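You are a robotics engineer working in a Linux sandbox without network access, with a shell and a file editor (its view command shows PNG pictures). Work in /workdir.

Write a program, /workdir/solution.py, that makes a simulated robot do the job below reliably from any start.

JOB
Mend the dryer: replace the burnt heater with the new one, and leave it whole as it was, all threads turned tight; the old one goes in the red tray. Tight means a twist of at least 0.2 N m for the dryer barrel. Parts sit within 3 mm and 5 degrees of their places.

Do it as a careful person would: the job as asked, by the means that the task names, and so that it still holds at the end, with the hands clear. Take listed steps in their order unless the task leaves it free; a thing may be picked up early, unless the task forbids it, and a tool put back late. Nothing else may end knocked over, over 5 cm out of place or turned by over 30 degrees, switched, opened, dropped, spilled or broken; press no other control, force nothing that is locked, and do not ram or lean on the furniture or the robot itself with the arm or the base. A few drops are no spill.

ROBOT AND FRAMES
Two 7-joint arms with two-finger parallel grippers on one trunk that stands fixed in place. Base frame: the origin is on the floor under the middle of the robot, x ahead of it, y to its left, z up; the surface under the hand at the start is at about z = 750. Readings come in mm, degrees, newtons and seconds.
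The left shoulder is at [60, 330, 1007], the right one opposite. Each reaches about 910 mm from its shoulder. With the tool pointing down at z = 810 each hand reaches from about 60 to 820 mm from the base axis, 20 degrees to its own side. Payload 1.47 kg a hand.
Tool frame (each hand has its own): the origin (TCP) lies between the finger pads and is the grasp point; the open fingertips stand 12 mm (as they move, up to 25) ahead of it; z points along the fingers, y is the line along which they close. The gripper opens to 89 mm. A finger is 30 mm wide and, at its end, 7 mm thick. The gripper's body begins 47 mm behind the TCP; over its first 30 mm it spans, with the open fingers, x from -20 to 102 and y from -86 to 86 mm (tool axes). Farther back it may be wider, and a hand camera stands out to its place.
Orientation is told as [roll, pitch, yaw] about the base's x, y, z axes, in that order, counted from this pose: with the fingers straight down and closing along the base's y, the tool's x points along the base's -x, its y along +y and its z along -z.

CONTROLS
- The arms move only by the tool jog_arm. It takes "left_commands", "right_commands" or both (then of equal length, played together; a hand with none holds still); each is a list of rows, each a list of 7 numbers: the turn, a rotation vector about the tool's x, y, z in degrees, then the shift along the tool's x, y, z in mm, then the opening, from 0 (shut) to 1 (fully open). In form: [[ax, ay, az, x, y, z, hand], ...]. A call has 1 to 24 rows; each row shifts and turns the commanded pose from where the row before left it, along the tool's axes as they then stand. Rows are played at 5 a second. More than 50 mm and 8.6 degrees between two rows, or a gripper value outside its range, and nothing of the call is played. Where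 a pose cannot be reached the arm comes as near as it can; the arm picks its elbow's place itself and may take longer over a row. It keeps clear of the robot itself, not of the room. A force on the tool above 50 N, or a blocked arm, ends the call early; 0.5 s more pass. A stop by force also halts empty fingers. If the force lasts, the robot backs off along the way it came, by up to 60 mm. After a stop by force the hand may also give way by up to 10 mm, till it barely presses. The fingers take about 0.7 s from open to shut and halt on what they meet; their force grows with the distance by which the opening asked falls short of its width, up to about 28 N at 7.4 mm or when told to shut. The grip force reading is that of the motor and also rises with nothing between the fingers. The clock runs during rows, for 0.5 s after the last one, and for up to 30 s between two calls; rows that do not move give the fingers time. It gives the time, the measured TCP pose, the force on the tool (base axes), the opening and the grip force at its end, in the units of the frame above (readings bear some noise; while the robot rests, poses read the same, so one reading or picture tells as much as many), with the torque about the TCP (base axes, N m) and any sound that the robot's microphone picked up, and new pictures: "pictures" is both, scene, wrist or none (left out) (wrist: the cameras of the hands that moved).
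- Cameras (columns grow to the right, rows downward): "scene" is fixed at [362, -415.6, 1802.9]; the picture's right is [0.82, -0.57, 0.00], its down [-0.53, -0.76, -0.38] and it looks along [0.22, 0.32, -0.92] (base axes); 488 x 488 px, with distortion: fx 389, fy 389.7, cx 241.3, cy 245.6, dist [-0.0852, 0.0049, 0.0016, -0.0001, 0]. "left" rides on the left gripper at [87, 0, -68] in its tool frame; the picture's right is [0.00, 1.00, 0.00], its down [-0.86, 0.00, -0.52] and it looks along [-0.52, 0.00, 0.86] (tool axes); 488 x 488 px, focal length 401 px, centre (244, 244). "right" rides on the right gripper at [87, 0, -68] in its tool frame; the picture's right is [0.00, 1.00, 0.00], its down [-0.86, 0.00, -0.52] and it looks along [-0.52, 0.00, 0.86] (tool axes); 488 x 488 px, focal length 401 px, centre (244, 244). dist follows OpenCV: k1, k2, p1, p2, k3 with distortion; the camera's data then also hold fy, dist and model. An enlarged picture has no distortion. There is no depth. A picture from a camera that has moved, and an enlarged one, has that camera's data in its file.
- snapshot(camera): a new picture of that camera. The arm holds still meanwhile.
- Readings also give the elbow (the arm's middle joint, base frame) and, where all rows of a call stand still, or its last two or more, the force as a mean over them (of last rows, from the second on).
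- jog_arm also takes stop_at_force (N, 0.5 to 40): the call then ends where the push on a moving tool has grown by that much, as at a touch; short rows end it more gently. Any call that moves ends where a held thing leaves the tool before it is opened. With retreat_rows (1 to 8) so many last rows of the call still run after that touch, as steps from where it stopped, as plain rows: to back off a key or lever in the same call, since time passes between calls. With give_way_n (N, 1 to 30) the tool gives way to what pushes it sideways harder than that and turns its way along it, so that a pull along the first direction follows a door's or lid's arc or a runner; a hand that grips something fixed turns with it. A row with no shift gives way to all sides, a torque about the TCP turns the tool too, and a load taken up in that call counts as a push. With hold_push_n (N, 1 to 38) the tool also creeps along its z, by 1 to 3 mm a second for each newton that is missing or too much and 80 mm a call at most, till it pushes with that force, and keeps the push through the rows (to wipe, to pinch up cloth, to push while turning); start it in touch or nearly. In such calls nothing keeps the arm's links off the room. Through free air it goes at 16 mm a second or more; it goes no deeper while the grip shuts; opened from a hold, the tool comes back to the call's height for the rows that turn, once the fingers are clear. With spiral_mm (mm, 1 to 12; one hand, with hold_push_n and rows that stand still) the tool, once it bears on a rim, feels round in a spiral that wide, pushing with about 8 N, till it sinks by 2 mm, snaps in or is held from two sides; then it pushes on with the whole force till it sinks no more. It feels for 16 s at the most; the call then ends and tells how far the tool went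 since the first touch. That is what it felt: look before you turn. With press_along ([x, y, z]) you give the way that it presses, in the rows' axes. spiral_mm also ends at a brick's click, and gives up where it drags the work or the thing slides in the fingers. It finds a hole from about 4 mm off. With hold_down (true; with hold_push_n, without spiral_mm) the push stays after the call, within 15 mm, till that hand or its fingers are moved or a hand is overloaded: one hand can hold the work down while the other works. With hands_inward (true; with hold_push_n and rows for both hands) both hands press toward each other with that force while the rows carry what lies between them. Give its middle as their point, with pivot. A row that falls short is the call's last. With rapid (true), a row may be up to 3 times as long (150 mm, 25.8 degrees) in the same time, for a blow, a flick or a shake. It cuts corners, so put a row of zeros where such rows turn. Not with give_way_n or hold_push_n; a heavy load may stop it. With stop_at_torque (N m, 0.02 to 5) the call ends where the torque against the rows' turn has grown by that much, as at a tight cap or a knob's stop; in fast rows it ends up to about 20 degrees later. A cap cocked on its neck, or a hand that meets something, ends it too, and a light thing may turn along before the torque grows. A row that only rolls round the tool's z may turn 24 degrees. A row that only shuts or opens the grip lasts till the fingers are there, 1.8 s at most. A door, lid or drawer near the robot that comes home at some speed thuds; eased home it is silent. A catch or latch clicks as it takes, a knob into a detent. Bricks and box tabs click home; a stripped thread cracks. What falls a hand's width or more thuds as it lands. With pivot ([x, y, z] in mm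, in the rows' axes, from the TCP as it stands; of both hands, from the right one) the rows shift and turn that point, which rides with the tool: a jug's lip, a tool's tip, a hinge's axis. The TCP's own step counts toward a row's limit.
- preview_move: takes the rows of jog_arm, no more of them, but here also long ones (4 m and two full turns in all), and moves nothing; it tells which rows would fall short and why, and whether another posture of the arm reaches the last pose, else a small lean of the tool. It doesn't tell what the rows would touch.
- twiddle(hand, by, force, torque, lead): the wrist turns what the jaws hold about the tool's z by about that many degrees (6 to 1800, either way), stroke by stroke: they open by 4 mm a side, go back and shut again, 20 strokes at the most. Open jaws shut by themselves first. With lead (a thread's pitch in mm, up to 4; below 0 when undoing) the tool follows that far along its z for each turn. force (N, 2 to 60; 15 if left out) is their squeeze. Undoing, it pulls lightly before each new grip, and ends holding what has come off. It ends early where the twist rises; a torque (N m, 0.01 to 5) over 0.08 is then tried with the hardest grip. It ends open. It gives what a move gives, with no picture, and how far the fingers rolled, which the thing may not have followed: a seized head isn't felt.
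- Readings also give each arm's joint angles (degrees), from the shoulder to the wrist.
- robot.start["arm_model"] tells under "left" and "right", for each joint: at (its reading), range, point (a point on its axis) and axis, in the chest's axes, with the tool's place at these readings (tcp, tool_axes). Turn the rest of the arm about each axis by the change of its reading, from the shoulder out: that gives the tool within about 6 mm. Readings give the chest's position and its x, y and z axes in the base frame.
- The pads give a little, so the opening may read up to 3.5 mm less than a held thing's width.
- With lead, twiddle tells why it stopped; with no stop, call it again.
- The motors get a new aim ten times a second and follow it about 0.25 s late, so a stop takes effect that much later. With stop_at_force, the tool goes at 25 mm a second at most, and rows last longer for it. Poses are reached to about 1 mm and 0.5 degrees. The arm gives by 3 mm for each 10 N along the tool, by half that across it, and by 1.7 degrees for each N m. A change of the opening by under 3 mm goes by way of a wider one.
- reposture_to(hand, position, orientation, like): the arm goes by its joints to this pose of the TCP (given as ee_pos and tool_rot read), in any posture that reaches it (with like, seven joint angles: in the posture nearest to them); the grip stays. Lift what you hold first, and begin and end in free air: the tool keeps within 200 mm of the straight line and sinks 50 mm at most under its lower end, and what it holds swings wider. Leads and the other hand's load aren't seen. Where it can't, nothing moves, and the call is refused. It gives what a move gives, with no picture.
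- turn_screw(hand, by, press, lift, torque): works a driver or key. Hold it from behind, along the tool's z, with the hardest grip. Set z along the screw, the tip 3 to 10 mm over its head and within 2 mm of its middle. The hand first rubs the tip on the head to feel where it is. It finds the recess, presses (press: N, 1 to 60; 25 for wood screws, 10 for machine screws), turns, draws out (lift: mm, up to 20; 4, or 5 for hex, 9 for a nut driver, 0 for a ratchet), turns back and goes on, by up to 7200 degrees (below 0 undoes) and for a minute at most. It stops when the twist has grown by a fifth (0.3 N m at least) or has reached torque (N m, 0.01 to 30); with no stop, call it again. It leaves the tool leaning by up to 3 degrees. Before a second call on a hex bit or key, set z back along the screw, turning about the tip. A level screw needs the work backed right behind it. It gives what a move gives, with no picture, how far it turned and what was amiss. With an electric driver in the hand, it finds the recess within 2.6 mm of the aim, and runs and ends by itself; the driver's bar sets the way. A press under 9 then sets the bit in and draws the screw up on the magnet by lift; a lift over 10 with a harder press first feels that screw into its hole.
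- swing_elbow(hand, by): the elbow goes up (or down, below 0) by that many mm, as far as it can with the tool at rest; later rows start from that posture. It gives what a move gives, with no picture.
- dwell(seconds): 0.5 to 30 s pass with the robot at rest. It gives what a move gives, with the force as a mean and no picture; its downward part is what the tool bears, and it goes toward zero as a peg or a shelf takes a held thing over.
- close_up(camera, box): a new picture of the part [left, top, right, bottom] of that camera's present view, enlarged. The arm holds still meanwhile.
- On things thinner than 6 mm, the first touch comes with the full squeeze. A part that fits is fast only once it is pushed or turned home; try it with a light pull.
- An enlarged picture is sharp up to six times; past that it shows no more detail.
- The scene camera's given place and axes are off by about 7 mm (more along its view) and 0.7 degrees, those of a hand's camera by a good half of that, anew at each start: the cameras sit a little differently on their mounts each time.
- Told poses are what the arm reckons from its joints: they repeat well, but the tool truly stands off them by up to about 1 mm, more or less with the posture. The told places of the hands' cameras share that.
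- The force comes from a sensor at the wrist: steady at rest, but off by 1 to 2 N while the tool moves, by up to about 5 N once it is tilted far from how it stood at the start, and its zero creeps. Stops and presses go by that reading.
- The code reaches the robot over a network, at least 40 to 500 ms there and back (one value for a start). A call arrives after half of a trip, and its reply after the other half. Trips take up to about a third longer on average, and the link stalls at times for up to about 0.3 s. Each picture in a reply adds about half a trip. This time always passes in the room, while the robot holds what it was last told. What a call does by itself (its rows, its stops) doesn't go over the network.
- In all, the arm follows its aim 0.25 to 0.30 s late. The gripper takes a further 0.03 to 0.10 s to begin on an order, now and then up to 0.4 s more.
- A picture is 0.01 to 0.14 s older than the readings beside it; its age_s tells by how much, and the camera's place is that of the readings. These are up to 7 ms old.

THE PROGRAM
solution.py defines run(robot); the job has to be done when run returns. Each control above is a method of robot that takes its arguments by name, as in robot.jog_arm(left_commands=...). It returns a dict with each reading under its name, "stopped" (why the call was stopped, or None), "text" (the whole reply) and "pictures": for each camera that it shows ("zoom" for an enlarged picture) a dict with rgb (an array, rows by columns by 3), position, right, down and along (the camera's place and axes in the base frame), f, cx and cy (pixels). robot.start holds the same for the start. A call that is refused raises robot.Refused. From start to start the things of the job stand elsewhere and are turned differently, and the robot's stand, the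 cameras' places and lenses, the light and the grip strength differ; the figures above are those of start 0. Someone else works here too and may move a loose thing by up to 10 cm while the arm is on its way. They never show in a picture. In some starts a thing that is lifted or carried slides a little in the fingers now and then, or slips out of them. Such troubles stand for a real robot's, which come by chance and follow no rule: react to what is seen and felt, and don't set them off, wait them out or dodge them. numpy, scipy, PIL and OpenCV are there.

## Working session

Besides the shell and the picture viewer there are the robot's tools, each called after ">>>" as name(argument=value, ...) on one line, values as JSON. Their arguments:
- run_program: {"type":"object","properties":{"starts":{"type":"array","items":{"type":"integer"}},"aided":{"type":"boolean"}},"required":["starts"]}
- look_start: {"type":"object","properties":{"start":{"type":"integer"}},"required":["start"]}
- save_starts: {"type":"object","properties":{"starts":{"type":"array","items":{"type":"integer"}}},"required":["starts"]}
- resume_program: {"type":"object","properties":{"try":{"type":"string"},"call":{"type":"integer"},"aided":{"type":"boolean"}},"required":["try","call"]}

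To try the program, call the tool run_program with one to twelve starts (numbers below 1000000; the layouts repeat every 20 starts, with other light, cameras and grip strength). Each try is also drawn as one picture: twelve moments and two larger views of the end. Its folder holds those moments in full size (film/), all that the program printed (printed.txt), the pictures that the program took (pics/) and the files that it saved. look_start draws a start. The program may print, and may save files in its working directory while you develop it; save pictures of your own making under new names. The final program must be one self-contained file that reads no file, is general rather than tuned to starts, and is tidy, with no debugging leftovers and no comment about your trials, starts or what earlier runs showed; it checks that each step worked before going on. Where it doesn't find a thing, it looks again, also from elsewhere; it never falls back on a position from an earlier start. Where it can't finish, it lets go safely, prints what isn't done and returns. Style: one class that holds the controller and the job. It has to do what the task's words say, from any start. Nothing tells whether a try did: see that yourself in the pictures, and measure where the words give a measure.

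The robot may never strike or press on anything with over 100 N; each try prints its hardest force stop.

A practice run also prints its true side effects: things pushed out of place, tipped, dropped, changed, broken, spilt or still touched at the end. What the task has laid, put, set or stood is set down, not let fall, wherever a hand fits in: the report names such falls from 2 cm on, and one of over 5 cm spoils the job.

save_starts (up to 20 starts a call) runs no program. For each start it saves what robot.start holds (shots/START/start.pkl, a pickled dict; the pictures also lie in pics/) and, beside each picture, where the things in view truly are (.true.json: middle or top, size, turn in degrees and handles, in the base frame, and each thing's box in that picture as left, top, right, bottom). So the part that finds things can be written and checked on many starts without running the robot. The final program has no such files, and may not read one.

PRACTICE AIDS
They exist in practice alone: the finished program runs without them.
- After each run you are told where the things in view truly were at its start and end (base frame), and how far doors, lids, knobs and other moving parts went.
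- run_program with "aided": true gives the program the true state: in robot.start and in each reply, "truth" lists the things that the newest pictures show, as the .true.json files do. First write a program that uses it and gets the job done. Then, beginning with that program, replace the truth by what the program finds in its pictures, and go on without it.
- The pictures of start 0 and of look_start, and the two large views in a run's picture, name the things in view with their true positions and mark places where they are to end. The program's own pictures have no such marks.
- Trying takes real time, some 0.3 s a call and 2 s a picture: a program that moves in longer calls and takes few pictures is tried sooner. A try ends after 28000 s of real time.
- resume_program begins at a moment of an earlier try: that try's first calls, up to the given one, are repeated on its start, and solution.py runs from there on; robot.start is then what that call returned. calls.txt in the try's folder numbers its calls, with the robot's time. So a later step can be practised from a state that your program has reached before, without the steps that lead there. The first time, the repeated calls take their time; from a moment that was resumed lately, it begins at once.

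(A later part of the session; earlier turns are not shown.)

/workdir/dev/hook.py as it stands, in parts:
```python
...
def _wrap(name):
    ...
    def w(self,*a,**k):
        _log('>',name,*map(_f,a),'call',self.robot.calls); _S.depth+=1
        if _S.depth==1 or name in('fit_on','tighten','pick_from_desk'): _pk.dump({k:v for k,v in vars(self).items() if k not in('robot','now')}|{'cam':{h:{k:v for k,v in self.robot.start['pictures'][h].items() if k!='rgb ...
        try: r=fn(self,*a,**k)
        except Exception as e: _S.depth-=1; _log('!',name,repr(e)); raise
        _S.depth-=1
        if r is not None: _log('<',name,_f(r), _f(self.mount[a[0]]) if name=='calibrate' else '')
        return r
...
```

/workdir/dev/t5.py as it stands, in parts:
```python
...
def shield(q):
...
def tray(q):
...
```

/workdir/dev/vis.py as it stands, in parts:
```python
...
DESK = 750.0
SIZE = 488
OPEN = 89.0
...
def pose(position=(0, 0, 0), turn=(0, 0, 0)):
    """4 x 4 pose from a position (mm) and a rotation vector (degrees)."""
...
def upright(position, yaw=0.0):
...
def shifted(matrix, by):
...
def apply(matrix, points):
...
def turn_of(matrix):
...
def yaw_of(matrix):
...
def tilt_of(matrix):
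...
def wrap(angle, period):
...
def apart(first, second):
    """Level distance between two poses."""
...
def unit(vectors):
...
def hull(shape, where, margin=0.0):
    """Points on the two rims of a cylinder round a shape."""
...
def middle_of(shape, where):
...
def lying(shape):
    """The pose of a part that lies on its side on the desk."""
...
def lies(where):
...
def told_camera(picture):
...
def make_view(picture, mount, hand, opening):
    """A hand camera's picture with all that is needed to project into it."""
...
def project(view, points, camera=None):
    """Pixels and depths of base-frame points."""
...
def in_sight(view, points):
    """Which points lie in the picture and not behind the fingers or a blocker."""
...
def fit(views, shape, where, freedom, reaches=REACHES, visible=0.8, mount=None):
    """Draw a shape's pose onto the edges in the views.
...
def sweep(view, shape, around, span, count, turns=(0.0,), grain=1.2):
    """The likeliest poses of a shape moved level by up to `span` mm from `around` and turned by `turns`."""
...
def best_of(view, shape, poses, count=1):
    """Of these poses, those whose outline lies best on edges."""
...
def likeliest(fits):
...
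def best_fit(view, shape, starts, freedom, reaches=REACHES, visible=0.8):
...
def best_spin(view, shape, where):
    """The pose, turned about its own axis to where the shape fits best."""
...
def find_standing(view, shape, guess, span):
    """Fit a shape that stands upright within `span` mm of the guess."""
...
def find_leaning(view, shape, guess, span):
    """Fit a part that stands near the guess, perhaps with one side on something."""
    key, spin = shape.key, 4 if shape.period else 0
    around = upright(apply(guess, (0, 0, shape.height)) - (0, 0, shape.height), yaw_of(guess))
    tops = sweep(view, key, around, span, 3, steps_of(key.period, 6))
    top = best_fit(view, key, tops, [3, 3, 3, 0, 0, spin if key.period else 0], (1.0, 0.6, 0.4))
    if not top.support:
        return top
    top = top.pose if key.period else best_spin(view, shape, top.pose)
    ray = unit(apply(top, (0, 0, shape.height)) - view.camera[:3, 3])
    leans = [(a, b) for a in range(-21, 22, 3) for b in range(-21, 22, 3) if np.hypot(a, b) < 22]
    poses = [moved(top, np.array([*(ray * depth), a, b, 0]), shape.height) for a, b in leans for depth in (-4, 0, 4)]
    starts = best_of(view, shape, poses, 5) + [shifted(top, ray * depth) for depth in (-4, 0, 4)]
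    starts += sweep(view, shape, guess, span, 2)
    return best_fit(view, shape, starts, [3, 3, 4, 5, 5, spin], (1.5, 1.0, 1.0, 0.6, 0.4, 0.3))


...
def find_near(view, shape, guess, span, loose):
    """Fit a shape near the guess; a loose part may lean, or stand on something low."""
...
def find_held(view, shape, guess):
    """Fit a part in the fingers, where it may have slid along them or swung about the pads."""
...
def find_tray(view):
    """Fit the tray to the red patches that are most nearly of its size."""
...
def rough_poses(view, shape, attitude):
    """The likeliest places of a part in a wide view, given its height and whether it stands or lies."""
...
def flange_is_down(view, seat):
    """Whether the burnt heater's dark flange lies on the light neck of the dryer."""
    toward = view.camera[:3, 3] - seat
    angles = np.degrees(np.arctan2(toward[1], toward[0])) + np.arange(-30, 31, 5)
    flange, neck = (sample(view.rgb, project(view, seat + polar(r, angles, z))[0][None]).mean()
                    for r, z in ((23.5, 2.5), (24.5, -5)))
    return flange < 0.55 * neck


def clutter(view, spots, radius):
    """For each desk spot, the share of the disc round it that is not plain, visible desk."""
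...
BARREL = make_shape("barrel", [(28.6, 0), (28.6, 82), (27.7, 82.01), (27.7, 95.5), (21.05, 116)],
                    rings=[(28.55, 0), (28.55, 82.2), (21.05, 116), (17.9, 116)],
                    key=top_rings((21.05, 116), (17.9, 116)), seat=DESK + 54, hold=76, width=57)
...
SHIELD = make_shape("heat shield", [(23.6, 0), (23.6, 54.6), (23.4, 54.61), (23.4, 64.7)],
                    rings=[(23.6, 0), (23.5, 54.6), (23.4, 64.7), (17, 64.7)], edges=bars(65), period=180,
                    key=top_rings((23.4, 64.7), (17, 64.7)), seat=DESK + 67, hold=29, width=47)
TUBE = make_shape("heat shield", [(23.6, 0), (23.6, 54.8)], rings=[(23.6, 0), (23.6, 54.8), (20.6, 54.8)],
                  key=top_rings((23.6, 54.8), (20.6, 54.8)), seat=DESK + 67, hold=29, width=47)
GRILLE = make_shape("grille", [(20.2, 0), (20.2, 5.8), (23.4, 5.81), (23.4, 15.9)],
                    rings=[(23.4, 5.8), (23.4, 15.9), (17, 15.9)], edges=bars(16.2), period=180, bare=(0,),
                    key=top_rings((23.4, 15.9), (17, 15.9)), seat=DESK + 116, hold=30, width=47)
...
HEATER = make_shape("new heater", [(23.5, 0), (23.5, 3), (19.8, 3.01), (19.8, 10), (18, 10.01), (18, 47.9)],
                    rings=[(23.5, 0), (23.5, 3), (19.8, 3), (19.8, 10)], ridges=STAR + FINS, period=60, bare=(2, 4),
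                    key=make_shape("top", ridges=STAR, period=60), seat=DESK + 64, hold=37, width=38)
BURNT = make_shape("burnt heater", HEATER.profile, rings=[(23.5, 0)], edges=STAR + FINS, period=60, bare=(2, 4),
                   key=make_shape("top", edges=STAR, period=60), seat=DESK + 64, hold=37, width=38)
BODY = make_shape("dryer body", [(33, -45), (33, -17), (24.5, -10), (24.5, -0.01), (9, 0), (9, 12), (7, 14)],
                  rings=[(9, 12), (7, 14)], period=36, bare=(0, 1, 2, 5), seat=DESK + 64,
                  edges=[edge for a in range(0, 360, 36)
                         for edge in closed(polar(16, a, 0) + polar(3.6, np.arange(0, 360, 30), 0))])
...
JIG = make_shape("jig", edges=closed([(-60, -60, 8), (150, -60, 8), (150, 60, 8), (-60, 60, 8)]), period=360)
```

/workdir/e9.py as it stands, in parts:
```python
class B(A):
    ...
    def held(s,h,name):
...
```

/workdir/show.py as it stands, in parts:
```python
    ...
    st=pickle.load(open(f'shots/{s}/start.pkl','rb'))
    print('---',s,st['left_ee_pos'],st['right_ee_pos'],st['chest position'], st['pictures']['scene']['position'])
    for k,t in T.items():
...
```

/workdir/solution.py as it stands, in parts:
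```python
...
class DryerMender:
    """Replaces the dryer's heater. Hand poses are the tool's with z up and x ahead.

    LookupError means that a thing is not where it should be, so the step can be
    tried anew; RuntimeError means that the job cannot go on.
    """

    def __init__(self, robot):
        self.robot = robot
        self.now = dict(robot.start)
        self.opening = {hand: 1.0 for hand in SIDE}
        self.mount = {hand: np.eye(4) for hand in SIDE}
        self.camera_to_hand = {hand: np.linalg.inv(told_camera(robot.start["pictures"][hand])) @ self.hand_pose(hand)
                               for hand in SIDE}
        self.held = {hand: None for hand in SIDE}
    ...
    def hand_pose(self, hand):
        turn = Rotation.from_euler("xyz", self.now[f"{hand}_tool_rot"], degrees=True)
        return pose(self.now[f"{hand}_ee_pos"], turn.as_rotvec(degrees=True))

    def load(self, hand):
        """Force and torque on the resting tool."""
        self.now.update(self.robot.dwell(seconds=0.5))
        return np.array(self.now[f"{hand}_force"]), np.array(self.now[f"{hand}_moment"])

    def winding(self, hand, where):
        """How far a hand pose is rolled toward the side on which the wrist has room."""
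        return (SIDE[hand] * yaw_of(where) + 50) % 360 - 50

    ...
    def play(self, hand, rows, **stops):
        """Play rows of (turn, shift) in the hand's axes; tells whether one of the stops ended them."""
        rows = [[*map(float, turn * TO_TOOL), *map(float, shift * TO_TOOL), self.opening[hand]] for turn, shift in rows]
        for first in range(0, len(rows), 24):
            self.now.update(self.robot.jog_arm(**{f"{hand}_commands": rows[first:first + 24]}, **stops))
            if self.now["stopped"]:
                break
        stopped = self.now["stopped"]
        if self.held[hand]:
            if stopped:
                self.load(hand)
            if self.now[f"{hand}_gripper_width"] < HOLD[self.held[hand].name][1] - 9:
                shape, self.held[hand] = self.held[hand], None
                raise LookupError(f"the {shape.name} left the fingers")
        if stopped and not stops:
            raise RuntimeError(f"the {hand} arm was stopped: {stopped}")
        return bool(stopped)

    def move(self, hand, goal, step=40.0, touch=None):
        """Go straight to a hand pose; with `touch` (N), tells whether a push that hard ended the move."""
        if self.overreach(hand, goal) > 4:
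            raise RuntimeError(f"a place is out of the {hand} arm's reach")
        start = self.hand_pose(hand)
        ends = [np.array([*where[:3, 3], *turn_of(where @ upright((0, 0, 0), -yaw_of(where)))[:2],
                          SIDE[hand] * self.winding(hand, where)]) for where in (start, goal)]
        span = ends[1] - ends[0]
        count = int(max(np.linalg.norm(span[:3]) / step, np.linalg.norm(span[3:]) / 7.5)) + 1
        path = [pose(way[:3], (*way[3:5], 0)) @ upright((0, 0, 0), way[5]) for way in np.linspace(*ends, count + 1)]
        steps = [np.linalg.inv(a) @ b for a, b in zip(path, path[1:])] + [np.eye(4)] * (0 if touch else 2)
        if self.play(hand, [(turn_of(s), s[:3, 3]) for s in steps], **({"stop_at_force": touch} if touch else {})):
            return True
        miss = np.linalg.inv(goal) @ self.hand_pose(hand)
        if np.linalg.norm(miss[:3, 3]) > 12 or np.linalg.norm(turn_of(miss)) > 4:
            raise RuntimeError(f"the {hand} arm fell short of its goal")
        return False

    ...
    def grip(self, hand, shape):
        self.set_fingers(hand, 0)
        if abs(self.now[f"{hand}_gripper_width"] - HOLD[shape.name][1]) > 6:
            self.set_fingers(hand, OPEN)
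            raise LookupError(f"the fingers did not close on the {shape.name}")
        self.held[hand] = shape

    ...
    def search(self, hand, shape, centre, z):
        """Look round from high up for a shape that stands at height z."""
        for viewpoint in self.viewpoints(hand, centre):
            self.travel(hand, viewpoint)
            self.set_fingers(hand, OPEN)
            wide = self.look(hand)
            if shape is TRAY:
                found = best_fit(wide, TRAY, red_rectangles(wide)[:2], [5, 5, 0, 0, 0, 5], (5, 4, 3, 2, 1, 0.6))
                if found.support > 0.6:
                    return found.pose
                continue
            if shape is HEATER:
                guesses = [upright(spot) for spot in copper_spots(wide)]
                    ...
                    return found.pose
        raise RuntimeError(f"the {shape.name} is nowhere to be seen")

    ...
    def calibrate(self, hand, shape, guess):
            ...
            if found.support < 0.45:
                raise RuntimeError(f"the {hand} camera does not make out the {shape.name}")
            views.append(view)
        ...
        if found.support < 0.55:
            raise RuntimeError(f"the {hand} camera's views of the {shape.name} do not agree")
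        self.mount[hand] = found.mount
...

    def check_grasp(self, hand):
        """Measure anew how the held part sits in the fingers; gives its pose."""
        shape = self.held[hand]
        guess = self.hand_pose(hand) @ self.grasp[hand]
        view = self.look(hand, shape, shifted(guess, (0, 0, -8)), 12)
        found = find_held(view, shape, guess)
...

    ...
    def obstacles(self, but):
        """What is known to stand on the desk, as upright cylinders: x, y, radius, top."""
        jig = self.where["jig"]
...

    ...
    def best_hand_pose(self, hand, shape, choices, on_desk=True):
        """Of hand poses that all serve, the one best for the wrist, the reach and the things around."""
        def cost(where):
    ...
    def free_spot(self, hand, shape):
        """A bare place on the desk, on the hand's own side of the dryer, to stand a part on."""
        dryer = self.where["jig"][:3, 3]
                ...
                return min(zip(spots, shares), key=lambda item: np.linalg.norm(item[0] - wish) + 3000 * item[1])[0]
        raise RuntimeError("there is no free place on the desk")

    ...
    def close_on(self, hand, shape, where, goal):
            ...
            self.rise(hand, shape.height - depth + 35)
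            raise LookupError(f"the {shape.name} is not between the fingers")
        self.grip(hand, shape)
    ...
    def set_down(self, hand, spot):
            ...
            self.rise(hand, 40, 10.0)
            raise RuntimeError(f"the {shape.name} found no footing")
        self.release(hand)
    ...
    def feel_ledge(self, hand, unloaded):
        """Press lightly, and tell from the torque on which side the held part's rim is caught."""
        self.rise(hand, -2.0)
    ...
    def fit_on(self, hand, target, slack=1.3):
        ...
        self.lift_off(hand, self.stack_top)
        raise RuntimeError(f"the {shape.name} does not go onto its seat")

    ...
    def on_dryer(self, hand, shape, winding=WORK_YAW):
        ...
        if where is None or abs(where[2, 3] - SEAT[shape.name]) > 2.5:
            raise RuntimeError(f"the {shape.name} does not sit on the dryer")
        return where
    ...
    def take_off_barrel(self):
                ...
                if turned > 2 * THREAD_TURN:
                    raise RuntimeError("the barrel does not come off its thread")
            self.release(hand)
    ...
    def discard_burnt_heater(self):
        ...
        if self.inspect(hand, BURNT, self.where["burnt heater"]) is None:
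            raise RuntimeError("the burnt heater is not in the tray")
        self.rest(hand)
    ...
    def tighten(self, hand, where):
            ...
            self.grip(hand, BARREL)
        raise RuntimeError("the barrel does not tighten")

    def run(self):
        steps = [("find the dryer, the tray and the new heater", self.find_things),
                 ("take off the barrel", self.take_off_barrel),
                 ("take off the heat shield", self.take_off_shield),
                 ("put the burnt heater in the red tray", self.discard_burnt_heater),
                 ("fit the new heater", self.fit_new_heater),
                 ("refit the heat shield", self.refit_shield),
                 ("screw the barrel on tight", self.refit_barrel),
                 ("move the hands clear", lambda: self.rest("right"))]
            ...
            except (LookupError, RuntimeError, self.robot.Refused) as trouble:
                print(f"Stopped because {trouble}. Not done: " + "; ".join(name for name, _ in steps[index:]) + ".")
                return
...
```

```bash
cd /workdir/dev; sed -i 's/return flange < 0.55 \* neck/return flange < 0.42 * neck/' vis.py; python - <<'EOF'
s=open('vis.py').read()
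s=s.replace('''    starts += sweep(view, shape, guess, span, 2)
    return best_fit(view, shape, starts, [3, 3, 4, 5, 5, spin], (1.5, 1.0, 1.0, 0.6, 0.4, 0.3))
''','''    freedom, reaches = [3, 3, 4, 5, 5, spin], (1.5, 1.0, 1.0, 0.6, 0.4, 0.3)
    found = best_fit(view, shape, starts + sweep(view, shape, guess, span, 2), freedom, reaches)
    return likeliest([found, fit([view], shape, best_spin(view, shape, found.pose), freedom, reaches)])
''')
open('vis.py','w').write(s)
EOF
cat > job.py <<'EOF'


# ---------------------------------------------------------------- the job

THREAD_TURN, THREAD_RISE, STROKE = 1080.0, 6.0, 216.0
TIGHT = 0.42
TRAY_FLOOR = DESK + 4

SIDE = {"left": 1, "right": -1}
WORK_WINDING = 20.0
TIPS = 23.0
WRIST_LENGTH, ARM_REACH = 247.0, 712.0
TO_TOOL = np.array([-1.0, 1.0, -1.0])
STILL = np.eye(4)


class DryerMender:
    """Replaces the dryer's heater.

    Hand poses are the tool's with z up and x ahead. A LookupError means that a
    thing is not where it should be, so that the step can be tried anew; a
    RuntimeError means that the job cannot go on.
    """

    def __init__(self, robot):
        self.robot = robot
        self.now = dict(robot.start)
        self.lens = {hand: robot.start["pictures"][hand] for hand in SIDE}
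        self.camera_to_hand = {hand: np.linalg.inv(told_camera(self.lens[hand])) @ self.hand_pose(hand) for hand in SIDE}
        self.mount = {hand: np.eye(4) for hand in SIDE}
        self.opening = {hand: OPEN for hand in SIDE}
        self.held = {hand: None for hand in SIDE}
        self.grasp = {}
        self.things = {}
        self.jig = self.tray = self.axis = None
        self.first_yaw = {}

    # ------------------------------------------------------- what is where

    def note(self, shape, where, sure=True):
        self.things[shape.name] = SimpleNamespace(shape=shape, pose=where, sure=sure)

    def note_fallen(self, hand):
        """Remember the place under the hand as the first one to look at for the part that it held."""
        shape, where = self.held[hand], self.held_pose(hand)
        z = np.clip(where[2, 3], shape.seat, max(self.stack_top(), shape.seat)) if apart(where, self.jig) < 40 else DESK
        self.note(shape, upright([*where[:2, 3], z], yaw_of(where)), sure=False)

    def on_dryer(self, where):
        return apart(where, self.jig) < 20 and where[2, 3] > DESK + 40

    def seated(self, thing, slack=2.0):
        return self.on_dryer(thing.pose) and abs(thing.pose[2, 3] - thing.shape.seat) < slack and tilt_of(thing.pose) < 3

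    def in_tray(self, thing):
        x, y, z = np.abs(apply(np.linalg.inv(self.tray), middle_of(thing.shape, thing.pose)))
        return x < 52 and y < 37 and z < 33

    def stack_top(self):
        return max(hull(thing.shape, thing.pose)[:, 2].max() for thing in self.things.values() if self.on_dryer(thing.pose))

    def obstacles(self, but):
        """What is known to stand on the desk, as upright cylinders: x, y, radius, top."""
        posts = [(*self.jig[:2, 3], 34, BODY.seat), (*self.jig[:2, 3], 56, DESK + 42)]
        posts += [(*apply(self.jig, (x, 0, 0))[:2], 42, DESK + 52) for x in (60, 100, 135)]
        posts += [(*apply(self.tray, np.add(a, np.subtract(b, a) * t))[:2], 8, DESK + 30)
                  for a, b in rim(68, 53, 0, 0) for t in np.linspace(0, 1, 12)]
        posts += [(*apply(thing.pose, (0, 0, thing.shape.height * t))[:2], thing.shape.radius,
                   hull(thing.shape, thing.pose)[:, 2].max())
                  for name, thing in self.things.items() if name != but.name for t in (0.1, 0.5, 0.9)]
        return np.array(posts)

    # -------------------------------------------------------------- motion

    def hand_pose(self, hand):
        turn = Rotation.from_euler("xyz", self.now[f"{hand}_tool_rot"], degrees=True)
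        return pose(self.now[f"{hand}_ee_pos"], turn.as_rotvec(degrees=True))

    def held_pose(self, hand):
        return self.hand_pose(hand) @ self.grasp[hand]

    def holding(self, hand, where, above=0.0):
        """The hand pose that has the held part this far above a pose."""
        return shifted(where, (0, 0, above)) @ np.linalg.inv(self.grasp[hand])

    def load(self, hand):
        """Force and torque on the resting tool."""
        self.now.update(self.robot.dwell(seconds=0.5))
        return np.array([self.now[f"{hand}_force"], self.now[f"{hand}_moment"]])

    def winding(self, hand, where):
        """How far a hand pose is rolled toward the side on which the wrist has room."""
        return (SIDE[hand] * yaw_of(where) + 50) % 360 - 50

    def work_pose(self, hand, position, winding=WORK_WINDING):
        return upright(position, SIDE[hand] * winding)

    def arm_span(self, hand, where):
        shoulder = apply(pose(self.now["chest position"]), (60, 330 * SIDE[hand], 0))
        return apply(where, (0, 0, WRIST_LENGTH)) - shoulder

    def overreach(self, hand, where):
        return np.linalg.norm(self.arm_span(hand, where)) - ARM_REACH

    def raised(self, hand, where, z):
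        """The hand pose brought up to height z, or as near to that as the arm reaches."""
        span = self.arm_span(hand, where)
        room = np.sqrt(max(ARM_REACH ** 2 - span[0] ** 2 - span[1] ** 2, 0.0)) - span[2]
        return shifted(where, (0, 0, max(min(z - where[2, 3], room), 0.0)))

    def within_reach(self, hand, where):
        """The hand pose drawn toward the shoulder until the arm reaches it."""
        while self.overreach(hand, where) > -3:
            where = shifted(where, -5 * unit(self.arm_span(hand, where) * [1, 1, 0]))
        return where

    def play(self, hand, steps, openings=(), **stops):
        """Play steps in the hand's own axes; tells whether something stopped them."""
        openings = [*openings, *[self.opening[hand]] * len(steps)]
        rows = [[*map(float, turn_of(step) * TO_TOOL), *map(float, step[:3, 3] * TO_TOOL), min(width / OPEN, 1.0)]
                for step, width in zip(steps, openings)]
        for first in range(0, len(rows), 24):
            self.now.update(self.robot.jog_arm(**{f"{hand}_commands": rows[first:first + 24]}, **stops))
            if self.now["stopped"]:
                break
        stopped = bool(self.now["stopped"])
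        shape = self.held[hand]
        if shape and stopped:
            self.load(hand)
        if shape and self.now[f"{hand}_gripper_width"] < shape.width - 9:
            self.note_fallen(hand)
            self.set_fingers(hand, OPEN)
            raise LookupError(f"the {shape.name} left the fingers")
        return stopped

    def move(self, hand, goal, step=40.0, touch=None):
        """Go straight to a hand pose; with `touch` (N), tells whether a push that hard ended the move."""
        if self.overreach(hand, goal) > 4:
            raise RuntimeError(f"a place is out of the {hand} arm's reach")
        ends = [np.array([*where[:3, 3], *turn_of(where @ upright((0, 0, 0), -yaw_of(where)))[:2],
                          SIDE[hand] * self.winding(hand, where)]) for where in (self.hand_pose(hand), goal)]
        span = ends[1] - ends[0]
        count = int(max(np.linalg.norm(span[:3]) / step, (np.linalg.norm(span[3:5]) + abs(span[5])) / 8)) + 1
        path = [pose(way[:3], (*way[3:5], 0)) @ upright((0, 0, 0), way[5]) for way in np.linspace(*ends, count + 1)]
        steps = [np.linalg.inv(a) @ b for a, b in zip(path, path[1:])]
        if touch and self.play(hand, steps, stop_at_force=touch):
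            return True
        if not touch and self.play(hand, steps + [STILL] * 2):
            if self.held[hand]:
                self.check_grasp(hand)
            raise LookupError(f"the {hand} arm was stopped on its way")
        miss = np.linalg.inv(goal) @ self.hand_pose(hand)
        if np.linalg.norm(miss[:3, 3]) > 12 or np.linalg.norm(turn_of(miss)) > 4:
            raise RuntimeError(f"the {hand} arm fell short of its goal")
        return False

    def settle(self, hand, goal):
        """Go to a hand pose and work off what the arm's friction leaves of the move."""
        for _ in range(3):
            self.move(hand, goal)
            miss = np.linalg.inv(goal) @ self.hand_pose(hand)
            if np.linalg.norm(miss[:2, 3]) < 0.5 and abs(miss[2, 3]) < 1.0 and tilt_of(miss) < 0.45:
                return

    def rise(self, hand, by, step=20.0):
        start = self.hand_pose(hand)
        self.move(hand, self.raised(hand, start, start[2, 3] + by) if by > 0 else shifted(start, (0, 0, by)), step)

    def travel(self, hand, goal):
        """Go up, across and down, so high that a part clears the work even if it slides to the fingertips."""
        start = self.hand_pose(hand)
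        if apart(start, goal) > 20 or np.linalg.norm(turn_of(np.linalg.inv(start) @ goal)) > 20:
            tops = [hull(thing.shape, thing.pose)[:, 2].max() for thing in self.things.values()]
            hang = TIPS + 3 + (self.held[hand].height if self.held[hand] else 25)
            for end in (start, goal):
                above = self.raised(hand, end, max([top + hang for top in tops] + [DESK + 175]))
                if above[2, 3] > end[2, 3] + 5:
                    self.move(hand, above, 30.0 if end is start else 40.0)
        self.move(hand, goal, 30.0)

    def roll(self, hand, by, step=24.0, **stops):
        count = int(np.ceil(abs(by) / step))
        return self.play(hand, [upright((0, 0, 0), by / count)] * count, **stops)

    def set_fingers(self, hand, width, via=()):
        self.held[hand] = None
        self.opening[hand] = width
        if self.play(hand, [STILL] * (len(via) + 2), via):
            self.play(hand, [STILL] * 2)

    def grip(self, hand, shape, where):
        self.set_fingers(hand, 0, via=[shape.width + 5])
        if abs(self.now[f"{hand}_gripper_width"] - shape.width) > 6:
            self.set_fingers(hand, shape.width + 24)
            raise LookupError(f"the fingers did not close on the {shape.name}")
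        self.held[hand] = shape
        self.grasp[hand] = np.linalg.inv(self.hand_pose(hand)) @ where
        self.things.pop(shape.name, None)

    def release(self, hand):
        shape = self.held[hand]
        self.note(shape, self.held_pose(hand))
        self.set_fingers(hand, shape.width + 18, via=[shape.width + 3])

    def let_go(self, hand):
        """Open the fingers and draw them up off the part."""
        top = hull(self.held[hand], self.held_pose(hand))[:, 2].max()
        self.release(hand)
        self.rise(hand, top + 45 - self.hand_pose(hand)[2, 3])

    def rest(self, hand):
        self.travel(hand, self.work_pose(hand, (400, 420 * SIDE[hand], DESK + 330)))

    # -------------------------------------------------------------- seeing

    def look(self, hand, points=None):
        """A picture from the hand's camera: all of its view, or enlarged on some points."""
        box = [0, 0, SIZE, SIZE]
        if points is not None:
            lens = self.lens[hand]
            camera = self.hand_pose(hand) @ np.linalg.inv(self.camera_to_hand[hand]) @ self.mount[hand]
            whole = SimpleNamespace(camera=camera, f=lens["f"], centre=np.array([lens["cx"], lens["cy"]]))
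            pixels = np.clip(project(whole, points)[0], 0, SIZE)
            side = int(np.clip(np.ptp(pixels, axis=0).max(), SIZE / 5, SIZE))
            left, top = np.clip((pixels.min(0) + pixels.max(0) - side) / 2, 0, SIZE - side).astype(int).tolist()
            box = [left, top, left + side, top + side]
        picture = self.robot.close_up(camera=hand, box=box)["pictures"]["zoom"]
        return make_view(picture, self.mount[hand], told_camera(picture) @ self.camera_to_hand[hand],
                         self.now[f"{hand}_gripper_width"])

    def overviews(self, hand, centre):
        """Wide views from high over the desk: of a spot, then of what lies around it."""
        for x, y in ((0, 0), (-110, 0), (60, 170), (60, -170), (-110, 170), (-110, -170), (0, 330), (0, -330)):
            place = (max(centre[0] + x - 90, 280), centre[1] + y - SIDE[hand] * 35, DESK + 340)
            viewpoint = self.within_reach(hand, self.work_pose(hand, place))
            if SIDE[hand] * viewpoint[1, 3] > -160:
                self.travel(hand, viewpoint)
                if not self.held[hand] and self.opening[hand] < OPEN:
                    self.set_fingers(hand, OPEN)
                yield self.look(hand)

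    def make_out(self, hand, shape, guesses, span, loose):
        """The best fit of a part, in any of its forms, near one of the guesses."""
        view = self.look(hand, np.concatenate([hull(shape, guess, span + 5) for guess in guesses]))
        forms = (SHIELD, TUBE) if shape.name == SHIELD.name else (shape,)
        return likeliest(find_near(view, form, guess, span, loose) for form in forms for guess in guesses)

    def inspect(self, hand, shape, guess, loose):
        """Measure a part from close above, from several sides if need be; None if it is not near the guess."""
        fits = []
        for winding in (0, 0, 100, 200):
            place = [*middle_of(shape, guess)[:2], hull(shape, guess)[:, 2].max() + 45]
            self.travel(hand, self.within_reach(hand, self.work_pose(hand, place, WORK_WINDING + winding)))
            found = self.make_out(hand, shape, [guess], 16, loose)
            if found.support < 0.45 and not fits:
                return None
            fits.append(found)
            if found.support > 0.68 and np.linalg.norm(middle_of(shape, found.pose) - middle_of(shape, guess)) < 8:
                return found
            guess = likeliest(fits).pose
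        return likeliest(fits) if likeliest(fits).support > 0.58 else None

    def sightings(self, hand, shape, centre):
        """Look round from high up for a part: on the dryer, standing on the desk, or lying there."""
        others = [middle_of(thing.shape, thing.pose) for name, thing in self.things.items() if name != shape.name]
        for wide in self.overviews(hand, centre):
            below = max(hull(thing.shape, thing.pose)[:, 2].max() for name, thing in self.things.items()
                        if name != shape.name and self.on_dryer(thing.pose))
            perches = [upright([*self.axis, z]) for z in np.arange(shape.seat, below + 6, 6)]
            for attitude in (None, upright((0, 0, DESK + 3)), lying(shape)):
                if attitude is None:
                    groups = [perches] if in_sight(wide, hull(shape, perches[0])).all() else []
                else:
                    groups = [[where] for where in rough_poses(wide, shape, attitude)
                              if np.linalg.norm(others - middle_of(shape, where), axis=1).min() > 25]
                if groups and apart(wide.hand, self.hand_pose(hand)) + abs(wide.hand[2, 3] - self.hand_pose(hand)[2, 3]) > 5:
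                    self.travel(hand, wide.hand)
                fits = [self.make_out(hand, shape, guesses, 24, attitude is not None) for guesses in groups]
                yield from sorted((found for found in fits if found.support > 0.55), key=lambda found: -found.support)

    def locate(self, hand, shape):
        """Measure a part where it was last seen; if it is not there, look for it."""
        known = self.things[shape.name]
        found = self.inspect(hand, known.shape, known.pose, not self.seated(known, 3.0)) if known.sure else None
        if found is None:
            inspected = (self.inspect(hand, rough.shape, rough.pose, True)
                         for rough in self.sightings(hand, known.shape, known.pose[:3, 3]))
            found = next(filter(None, inspected), None)
        if found is None:
            raise RuntimeError(f"the {shape.name} is nowhere to be seen")
        self.note(found.shape, found.pose)
        if found.shape is TUBE and GRILLE.name not in self.things:
            self.note(GRILLE, upright([*found.pose[:2, 3], DESK]), sure=False)
        return found

    def locate_tray(self, hand, centre):
        for wide in self.overviews(hand, centre):
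            found = find_tray(wide)
            if found.support > 0.6:
                self.tray = found.pose
                return
        raise RuntimeError("the red tray is nowhere to be seen")

    def calibrate(self, hand, shape, guess):
        """Find how the camera truly sits on the hand, from views all round a shape on the dryer."""
        views, places = [], []
        for above, winding in ((110, 0), (40, 0), (40, 105), (40, 210)):
            low = self.work_pose(hand, guess[:3, 3] + (0, 0, shape.height + 40), WORK_WINDING + winding)
            goal = self.raised(hand, low, shape.seat + shape.height + above)
            if winding:
                self.roll(hand, SIDE[hand] * 105)
            self.travel(hand, goal)
            view = self.look(hand, hull(shape, guess, 25))
            found = likeliest(find_standing(view, shape, shifted(guess, (0, 0, dz)), 20) for dz in (-12, -4, 4, 12))
            if found.support < 0.45:
                raise LookupError(f"the {hand} camera does not make out the {shape.name}")
            views.append(view)
            places.append(found.pose[:3, 3] - (0, 0, shape.seat))
            if len(views) == 1:
                guess = shifted(found.pose, (0, 0, shape.seat - found.pose[2, 3]))
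        slopes = np.vstack([np.hstack([-view.told[:3, :3], np.eye(3)[:, :2]]) for view in views])
        rough = np.linalg.lstsq(slopes, np.concatenate(places), rcond=None)[0]
        found = fit(views, shape, upright([*rough[3:], shape.seat], yaw_of(guess)),
                    [2, 2, 0, 0, 0, 2 if shape.period else 0], mount=self.mount[hand] @ pose(rough[:3]))
        if found.support < 0.55:
            raise LookupError(f"the {hand} camera's views of the {shape.name} do not agree")
        self.mount[hand] = found.mount
        self.axis = found.pose[:2, 3]

    def check_grasp(self, hand):
        """Measure anew how the held part sits in the fingers; gives its pose.

        If the shield slides far, the pads catch the grille and may have lost the shield.
        """
        shape, guess = self.held[hand], self.held_pose(hand)
        view = self.look(hand, hull(shape, shifted(guess, (0, 0, -8)), 12))
        found = find_held(view, shape, guess)
        grasp = np.linalg.inv(view.hand) @ found.pose
        if found.support < 0.5 or (shape is SHIELD and -grasp[2, 3] > shape.hold + 14):
            self.note_fallen(hand)
            raise LookupError(f"the {shape.name} is not safe in the fingers")
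        self.grasp[hand] = grasp
        return found.pose

    # ------------------------------------------------------------ planning

    def clearance(self, where, shape):
        """Least distance from the obstacles of the gripper's lower corners, opened round a part."""
        half = shape.width / 2 + 12
        corners = [(x, side * (half + out), z) for x in (-15, 15) for side in (-1, 1) for out, z in ((8, -TIPS), (30, 15))]
        corners += [(x, y, 45) for x in (20, -20, -60, -102) for y in (-86, -43, 0, 43, 86)] + [(-125, 0, 50)]
        corners += [(45, y, z) for y in (-45, 0, 45) for z in (100, 150, 200, 250)]
        points, posts = apply(where, corners)[:, None], self.obstacles(shape)
        aside = np.linalg.norm(points[..., :2] - posts[:, :2], axis=2) - posts[:, 2]
        return np.maximum(aside, points[..., 2] - posts[:, 3]).min()

    def best_hand_pose(self, hand, shape, choices):
        """Of hand poses that all serve, the one best for the wrist, the reach and the things around."""
        def cost(where):
            winding = self.winding(hand, where)
            room = np.inf if self.on_dryer(where) else self.clearance(where, shape)
            return (abs(winding - (180 if lies(where) else WORK_WINDING)) + 30 * max(-winding, winding - 275, 0)
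                    + 20 * max(15 - room, 0) + 100 * max(self.overreach(hand, where), 0))
        return min(choices, key=cost)

    def free_spot(self, hand, shape):
        """A bare place on the desk, on the hand's own side of the dryer, to stand a part on."""
        wish = self.jig[:3, 3] + (-85, 250 * SIDE[hand], 0)
        posts = self.obstacles(BODY)
        spots = [wish + (x, y, 0) for x in range(-45, 121, 15) for y in range(-210, 211, 15)]
        spots = [spot for spot in spots
                 if (np.linalg.norm(spot[:2] - posts[:, :2], axis=1) - posts[:, 2]).min() > 55
                 and self.overreach(hand, upright(spot + (0, 0, 230))) < -15
                 and self.clearance(self.work_pose(hand, spot + (0, 0, shape.hold)), shape) > 22]
        for wide in self.overviews(hand, wish):
            if self.held[hand]:
                wide.blockers = [(self.held[hand], self.held_pose(hand))]
            shares = clutter(wide, spots, 62)
            if len(spots) and shares.min() < 0.1:
                return min(zip(spots, shares), key=lambda item: np.linalg.norm(item[0] - wish) + 3000 * item[1])[0]
        raise RuntimeError("there is no free place on the desk")

    # ------------------------------------------------------------ handling

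    def close_on(self, hand, thing, choices):
        """Lower the open hand over a part, to the best of these hand poses, and grip it."""
        shape, goal = thing.shape, self.best_hand_pose(hand, thing.shape, choices)
        way = hull(shape, thing.pose)[:, 2].max() + TIPS + 8 - goal[2, 3]
        self.travel(hand, goal @ pose((0, 0, way)))
        self.set_fingers(hand, shape.width + 24)
        found = None
        if not self.move(hand, goal @ pose((0, 0, 3)), 4.0, touch=4):
            self.settle(hand, goal)
            found = find_held(self.look(hand, hull(shape, thing.pose, 12)), shape, thing.pose)
        if not found or found.support < 0.5 or np.linalg.norm(found.pose[:3, 3] - thing.pose[:3, 3]) > 4:
            self.rise(hand, way + 15)
            raise LookupError(f"the {shape.name} is not between the fingers")
        self.grip(hand, shape, found.pose)

    def pick(self, hand, thing):
        """Grip a part from above and lift it clear of what it stands on."""
        if lies(thing.pose):
            thing = self.stand_up(hand, thing)
        shape, on_dryer = thing.shape, self.on_dryer(thing.pose)
        if shape is BARREL and on_dryer and thing.pose[2, 3] < BARREL.seat + THREAD_RISE + 3:
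            self.unscrew(hand, thing)
        else:
            spins = range(90, 450, 60) if shape.period == 60 else range(0, 360, 5)
            self.close_on(hand, thing, [thing.pose @ upright((0, 0, shape.hold), spin) for spin in spins])
        if on_dryer and shape.name == SHIELD.name and BURNT.name in self.things:
            self.shed_burnt_heater(hand)
        top = self.stack_top() if on_dryer else thing.pose[2, 3]
        self.rise(hand, top + 30 - self.held_pose(hand)[2, 3], 10.0)
        self.check_grasp(hand)

    def stand_up(self, hand, thing):
        """Take a lying part across its waist, leaning toward its top, and stand it on its foot."""
        shape = thing.shape
        spot = self.free_spot(hand, shape)
        along = thing.pose[:3, 2]
        waist = apply(thing.pose, (0, 0, max(0.57 * shape.height, 36)))
        waist[2] = max(waist[2], hull(shape, thing.pose)[:, 2].min() + TIPS + 7)
        heading = np.degrees(np.arctan2(-along[1], -along[0]))
        self.close_on(hand, thing, [upright(waist, heading) @ pose(turn=(0, -20, 0))])
        self.rise(hand, 45, 10.0)
        self.check_grasp(hand)
        self.set_down(hand, spot)
        thing = self.locate(hand, shape)
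        if lies(thing.pose):
            raise LookupError(f"the {shape.name} fell over")
        return thing

    def shed_burnt_heater(self, hand):
        """Raise the shield a little and rock it until the heater, which may come along, is back on its seat."""
        heater = self.things[BURNT.name].pose
        self.rise(hand, 8.0, 2.0)
        for turn in (4, -8, 8, -8, 8, -4):
            if flange_is_down(self.look(hand, hull(BURNT, heater, 15)), heater[:3, 3]):
                return
            self.roll(hand, turn, 2.0)

    def carry_over(self, hand, targets, above):
        """Bring the held part over the best of these poses, all at one place; gives that pose."""
        goal = self.best_hand_pose(hand, self.held[hand], [self.holding(hand, target) for target in targets])
        target = goal @ self.grasp[hand]
        self.travel(hand, self.raised(hand, goal, goal[2, 3] + above))
        self.check_grasp(hand)
        return target

    def set_down(self, hand, spot):
        """Stand the held part on a level spot, feeling for it."""
        shape = self.held[hand]
        target = self.carry_over(hand, [upright(spot, yaw) for yaw in range(0, 360, 5)], 45)
        touched = (self.move(hand, self.holding(hand, target, 14), 4.0, touch=4)
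                   or self.move(hand, self.holding(hand, target, -6), 2.0, touch=3))
        if not touched or abs(self.check_grasp(hand)[2, 3] - spot[2]) > 4:
            raise LookupError(f"the {shape.name} found no footing")
        self.let_go(hand)

    def put_aside(self, hand):
        """Put down whatever the fingers hold, without relying on how it sits in them."""
        shape = self.held[hand]
        spot = self.free_spot(hand, shape)
        attitude = self.hand_pose(hand) if lies(self.grasp[hand]) else self.work_pose(hand, spot)
        lowest = upright(spot + (0, 0, TIPS + 2), yaw_of(attitude))
        self.travel(hand, shifted(lowest, (0, 0, shape.height + 10)))
        touched = self.move(hand, lowest, 2.0, touch=3)
        if touched and shape is SHIELD:
            self.move(hand, lowest, 1.0, touch=30)
        self.set_fingers(hand, shape.width + 18, via=[shape.width + 3])
        self.note(GRILLE if shape is SHIELD and not touched else shape, upright(spot))
        self.rise(hand, shape.height + 20)

    def feel_ledge(self, hand, unloaded):
        """Press lightly, and tell from the torque on which side the held part's rim is caught."""
        start = self.hand_pose(hand)
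        for _ in range(3):
            self.rise(hand, -2.0)
            force, torque = self.load(hand) - unloaded
            if force[2] > 2:
                break
        self.move(hand, shifted(start, (0, 0, 2)))
        return unit(np.array([-torque[1], torque[0], 0.0])) if force[2] > 2 else np.zeros(3)

    def fit_on(self, hand, z, yaw, slack):
        """Lower the held part over the dryer's axis to height z, edging off every ledge that it meets."""
        shape = self.held[hand]
        entry = self.stack_top() - z
        turns = np.arange(0, 360, shape.period or (360 if shape is BARREL else 5))
        target = self.carry_over(hand, [upright([*self.axis, z], yaw + turn) for turn in turns], entry + shape.height - 20)
        self.move(hand, self.holding(hand, target, entry + 12), 4.0, touch=4)
        self.settle(hand, self.holding(hand, target, entry + 9))
        self.check_grasp(hand)
        self.settle(hand, self.holding(hand, target, entry + 4))
        unloaded, aim = self.load(hand), target
        for _ in range(12):
            self.move(hand, self.holding(hand, aim, -5), 2.0, touch=4)
            where = self.check_grasp(hand)
            above = where[2, 3] - z
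            if above < slack:
                return
            offset = where[:3, 3] - target[:3, 3] + 0.7 * self.feel_ledge(hand, unloaded)
            aim = shifted(target, np.clip(offset * [1, 1, 0], -2.5, 2.5))
            self.settle(hand, self.holding(hand, aim, above + 2))
        raise LookupError(f"the {shape.name} does not go onto its seat")

    def install(self, hand, shape):
        """Put a part on its seat on the dryer, turned as the first one was, wherever it is now."""
        thing = self.locate(hand, shape)
        if not self.fitted(thing):
            self.pick(hand, thing)
            if self.held[hand] is BARREL:
                self.fit_on(hand, BARREL.seat + THREAD_RISE, 0.0, 2.6)
                self.tighten(hand)
            else:
                self.fit_on(hand, shape.seat, self.first_yaw[shape.period], 1.8)
                self.rise(hand, -3.0)
            self.let_go(hand)
            thing = self.locate(hand, shape)
            if not self.seated(thing):
                raise LookupError(f"the {shape.name} does not sit on the dryer")
        self.axis = thing.pose[:2, 3]

    def fitted(self, thing):
        period = thing.shape.period
        askew = period and abs(wrap(yaw_of(thing.pose) - self.first_yaw[period], period)) > 4
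        return self.seated(thing) and not askew and thing.shape is not BARREL

    def regrip_barrel(self, hand, winding, z):
        """Let go of the barrel, whose foot is now at height z, and take it again with the hand wound anew."""
        where = upright([*self.axis, z], yaw_of(self.held_pose(hand)))
        self.release(hand)
        self.roll(hand, SIDE[hand] * (winding - self.winding(hand, self.hand_pose(hand))))
        self.move(hand, self.work_pose(hand, where[:3, 3] + (0, 0, BARREL.hold), winding))
        self.grip(hand, BARREL, where)

    def unscrew(self, hand, barrel):
        """Turn the barrel back until a light pull no longer brings the dryer's weight along."""
        z, top = barrel.pose[2, 3], BARREL.seat + THREAD_RISE
        self.axis = barrel.pose[:2, 3]
        unloaded = self.load(hand)
        self.close_on(hand, barrel, [self.work_pose(hand, barrel.pose[:3, 3] + (0, 0, BARREL.hold), WORK_WINDING + STROKE)])
        for _ in range(round(2 * THREAD_TURN / STROKE)):
            self.roll(hand, STROKE)
            z = min(z + THREAD_RISE * STROKE / THREAD_TURN, top)
            if z > top - 0.6:
                self.roll(hand, 20)
                self.rise(hand, 5.0, 2.0)
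                if (self.load(hand) - unloaded)[0, 2] > -2.6:
                    return
                self.rise(hand, -5.0, 2.0)
            self.regrip_barrel(hand, WORK_WINDING + STROKE, z)
        raise RuntimeError("the barrel does not come off its thread")

    def tighten(self, hand):
        """Screw the held barrel down: briskly at first, slowly near the end, and last by measured twist."""
        turned, zero = 0.0, self.load(hand)[1, 2]
        while turned < 1.8 * THREAD_TURN:
            before = self.winding(hand, self.hand_pose(hand))
            self.rise(hand, -1.2)
            brisk = float(np.clip(THREAD_TURN - 50 - turned, 0, STROKE))
            stopped = brisk > 0 and self.roll(hand, -brisk, stop_at_torque=0.15)
            if not stopped and brisk < STROKE:
                stopped = self.roll(hand, brisk - STROKE, 4.0, stop_at_torque=0.15)
            while (stopped or self.load(hand)[1, 2] - zero > 0.15) and self.winding(hand, self.hand_pose(hand)) < 275:
                stopped = False
                if self.load(hand)[1, 2] - zero > TIGHT:
                    return
                self.roll(hand, -3.0)
            turned += self.winding(hand, self.hand_pose(hand)) - before
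            self.regrip_barrel(hand, WORK_WINDING, BARREL.seat + THREAD_RISE * max(1 - turned / THREAD_TURN, 0))
        raise LookupError("the barrel does not tighten")

    # --------------------------------------------------------------- steps

    def find_dryer(self, hand):
        for wide in self.overviews(hand, (530, 0)):
            for guess in rough_poses(wide, BARREL, upright((0, 0, BARREL.seat))):
                found = self.make_out(hand, BARREL, [guess], 24, False)
                if found.support > 0.58:
                    plates = [upright([*found.pose[:2, 3], DESK], yaw) for yaw in range(0, 360, 2)]
                    return found.pose, best_fit(wide, JIG, best_of(wide, JIG, plates, 3), [3, 3, 0, 0, 0, 3], (4, 3, 2, 1, 0.6))
        raise RuntimeError("the dryer is nowhere to be seen")

    def survey(self, hand):
        self.rest("left")
        barrel, plate = self.find_dryer(hand)
        self.note(BARREL, barrel)
        self.calibrate(hand, BARREL, upright([*barrel[:2, 3], BARREL.seat]))
        self.jig = upright([*self.axis, DESK], yaw_of(plate.pose))
        self.first_yaw = {HEATER.period: yaw_of(self.jig), None: 0.0}
        for shape in (BODY, BURNT, SHIELD, BARREL):
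            self.note(shape, upright([*self.axis, shape.seat]))
        self.locate_tray(hand, self.axis + (40, -250))

    def take_off(self, hand, shape):
        """Get a part off the dryer and stand it on the desk."""
        known = self.things[shape.name]
        spot = self.free_spot(hand, shape) if known.sure and self.on_dryer(known.pose) else None
        thing = self.locate(hand, shape)
        if thing.shape is SHIELD:
            self.first_yaw.setdefault(SHIELD.period, yaw_of(thing.pose))
        if apart(thing.pose, self.jig) < 150 or lies(thing.pose):
            spot = self.free_spot(hand, shape) if spot is None else spot
            self.pick(hand, thing)
            self.set_down(hand, spot)

    def discard_burnt_heater(self, hand):
        self.locate_tray(hand, self.tray[:2, 3])
        thing = self.locate(hand, BURNT)
        if not (self.in_tray(thing) and lies(thing.pose)):
            self.pick(hand, thing)
            self.set_down(hand, self.tray[:3, 3] + (0, 0, TRAY_FLOOR - DESK))
            self.locate_tray(hand, self.tray[:2, 3])
            if not self.in_tray(self.locate(hand, BURNT)):
                raise LookupError("the burnt heater is not in the tray")
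        self.rest(hand)

    def fit_new_heater(self, hand):
        if HEATER.name not in self.things:
            self.calibrate(hand, BODY, upright([*self.axis, BODY.seat], yaw_of(self.jig)))
            self.note(HEATER, upright([*(self.axis + (40, 250)), DESK]), sure=False)
        self.install(hand, HEATER)
        self.rest(hand)

    def refit_shield(self, hand):
        self.axis = self.locate(hand, HEATER).pose[:2, 3]
        self.install(hand, SHIELD)

    def refit_grille(self, hand):
        if self.things[SHIELD.name].shape is TUBE:
            self.install(hand, GRILLE)

    def attempt(self, hand, step, *arguments):
        """Do a step, anew with an empty hand each time that a thing was not where it should be."""
        for tries_left in reversed(range(4)):
            try:
                if self.held[hand]:
                    self.put_aside(hand)
                return step(hand, *arguments)
            except LookupError:
                if not tries_left:
                    raise

    def withdraw(self):
        """Leave both hands empty and clear of the work, as far as they can be."""
        for hand in SIDE:
            try:
                if self.held[hand]:
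                    self.put_aside(hand)
                self.rest(hand)
            except (LookupError, RuntimeError, self.robot.Refused) as trouble:
                print(f"The {hand} hand is not clear, because {trouble}.")

    def run(self):
        steps = [("find the dryer and the tray", "right", self.survey),
                 ("take off the barrel", "right", self.take_off, BARREL),
                 ("take off the heat shield", "right", self.take_off, SHIELD),
                 ("put the burnt heater in the red tray", "right", self.discard_burnt_heater),
                 ("fit the new heater", "left", self.fit_new_heater),
                 ("refit the heat shield", "right", self.refit_shield),
                 ("refit the grille", "right", self.refit_grille),
                 ("screw the barrel on tight", "right", self.install, BARREL)]
        for index, (_, *step) in enumerate(steps):
            try:
                self.attempt(*step)
            except (LookupError, RuntimeError, self.robot.Refused) as trouble:
                print(f"Stopped because {trouble}. Not done: " + "; ".join(step[0] for step in steps[index:]) + ".")
                break
        self.withdraw()


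def run(robot):
    DryerMender(robot).run()
EOF
```

```text
(no output)
```

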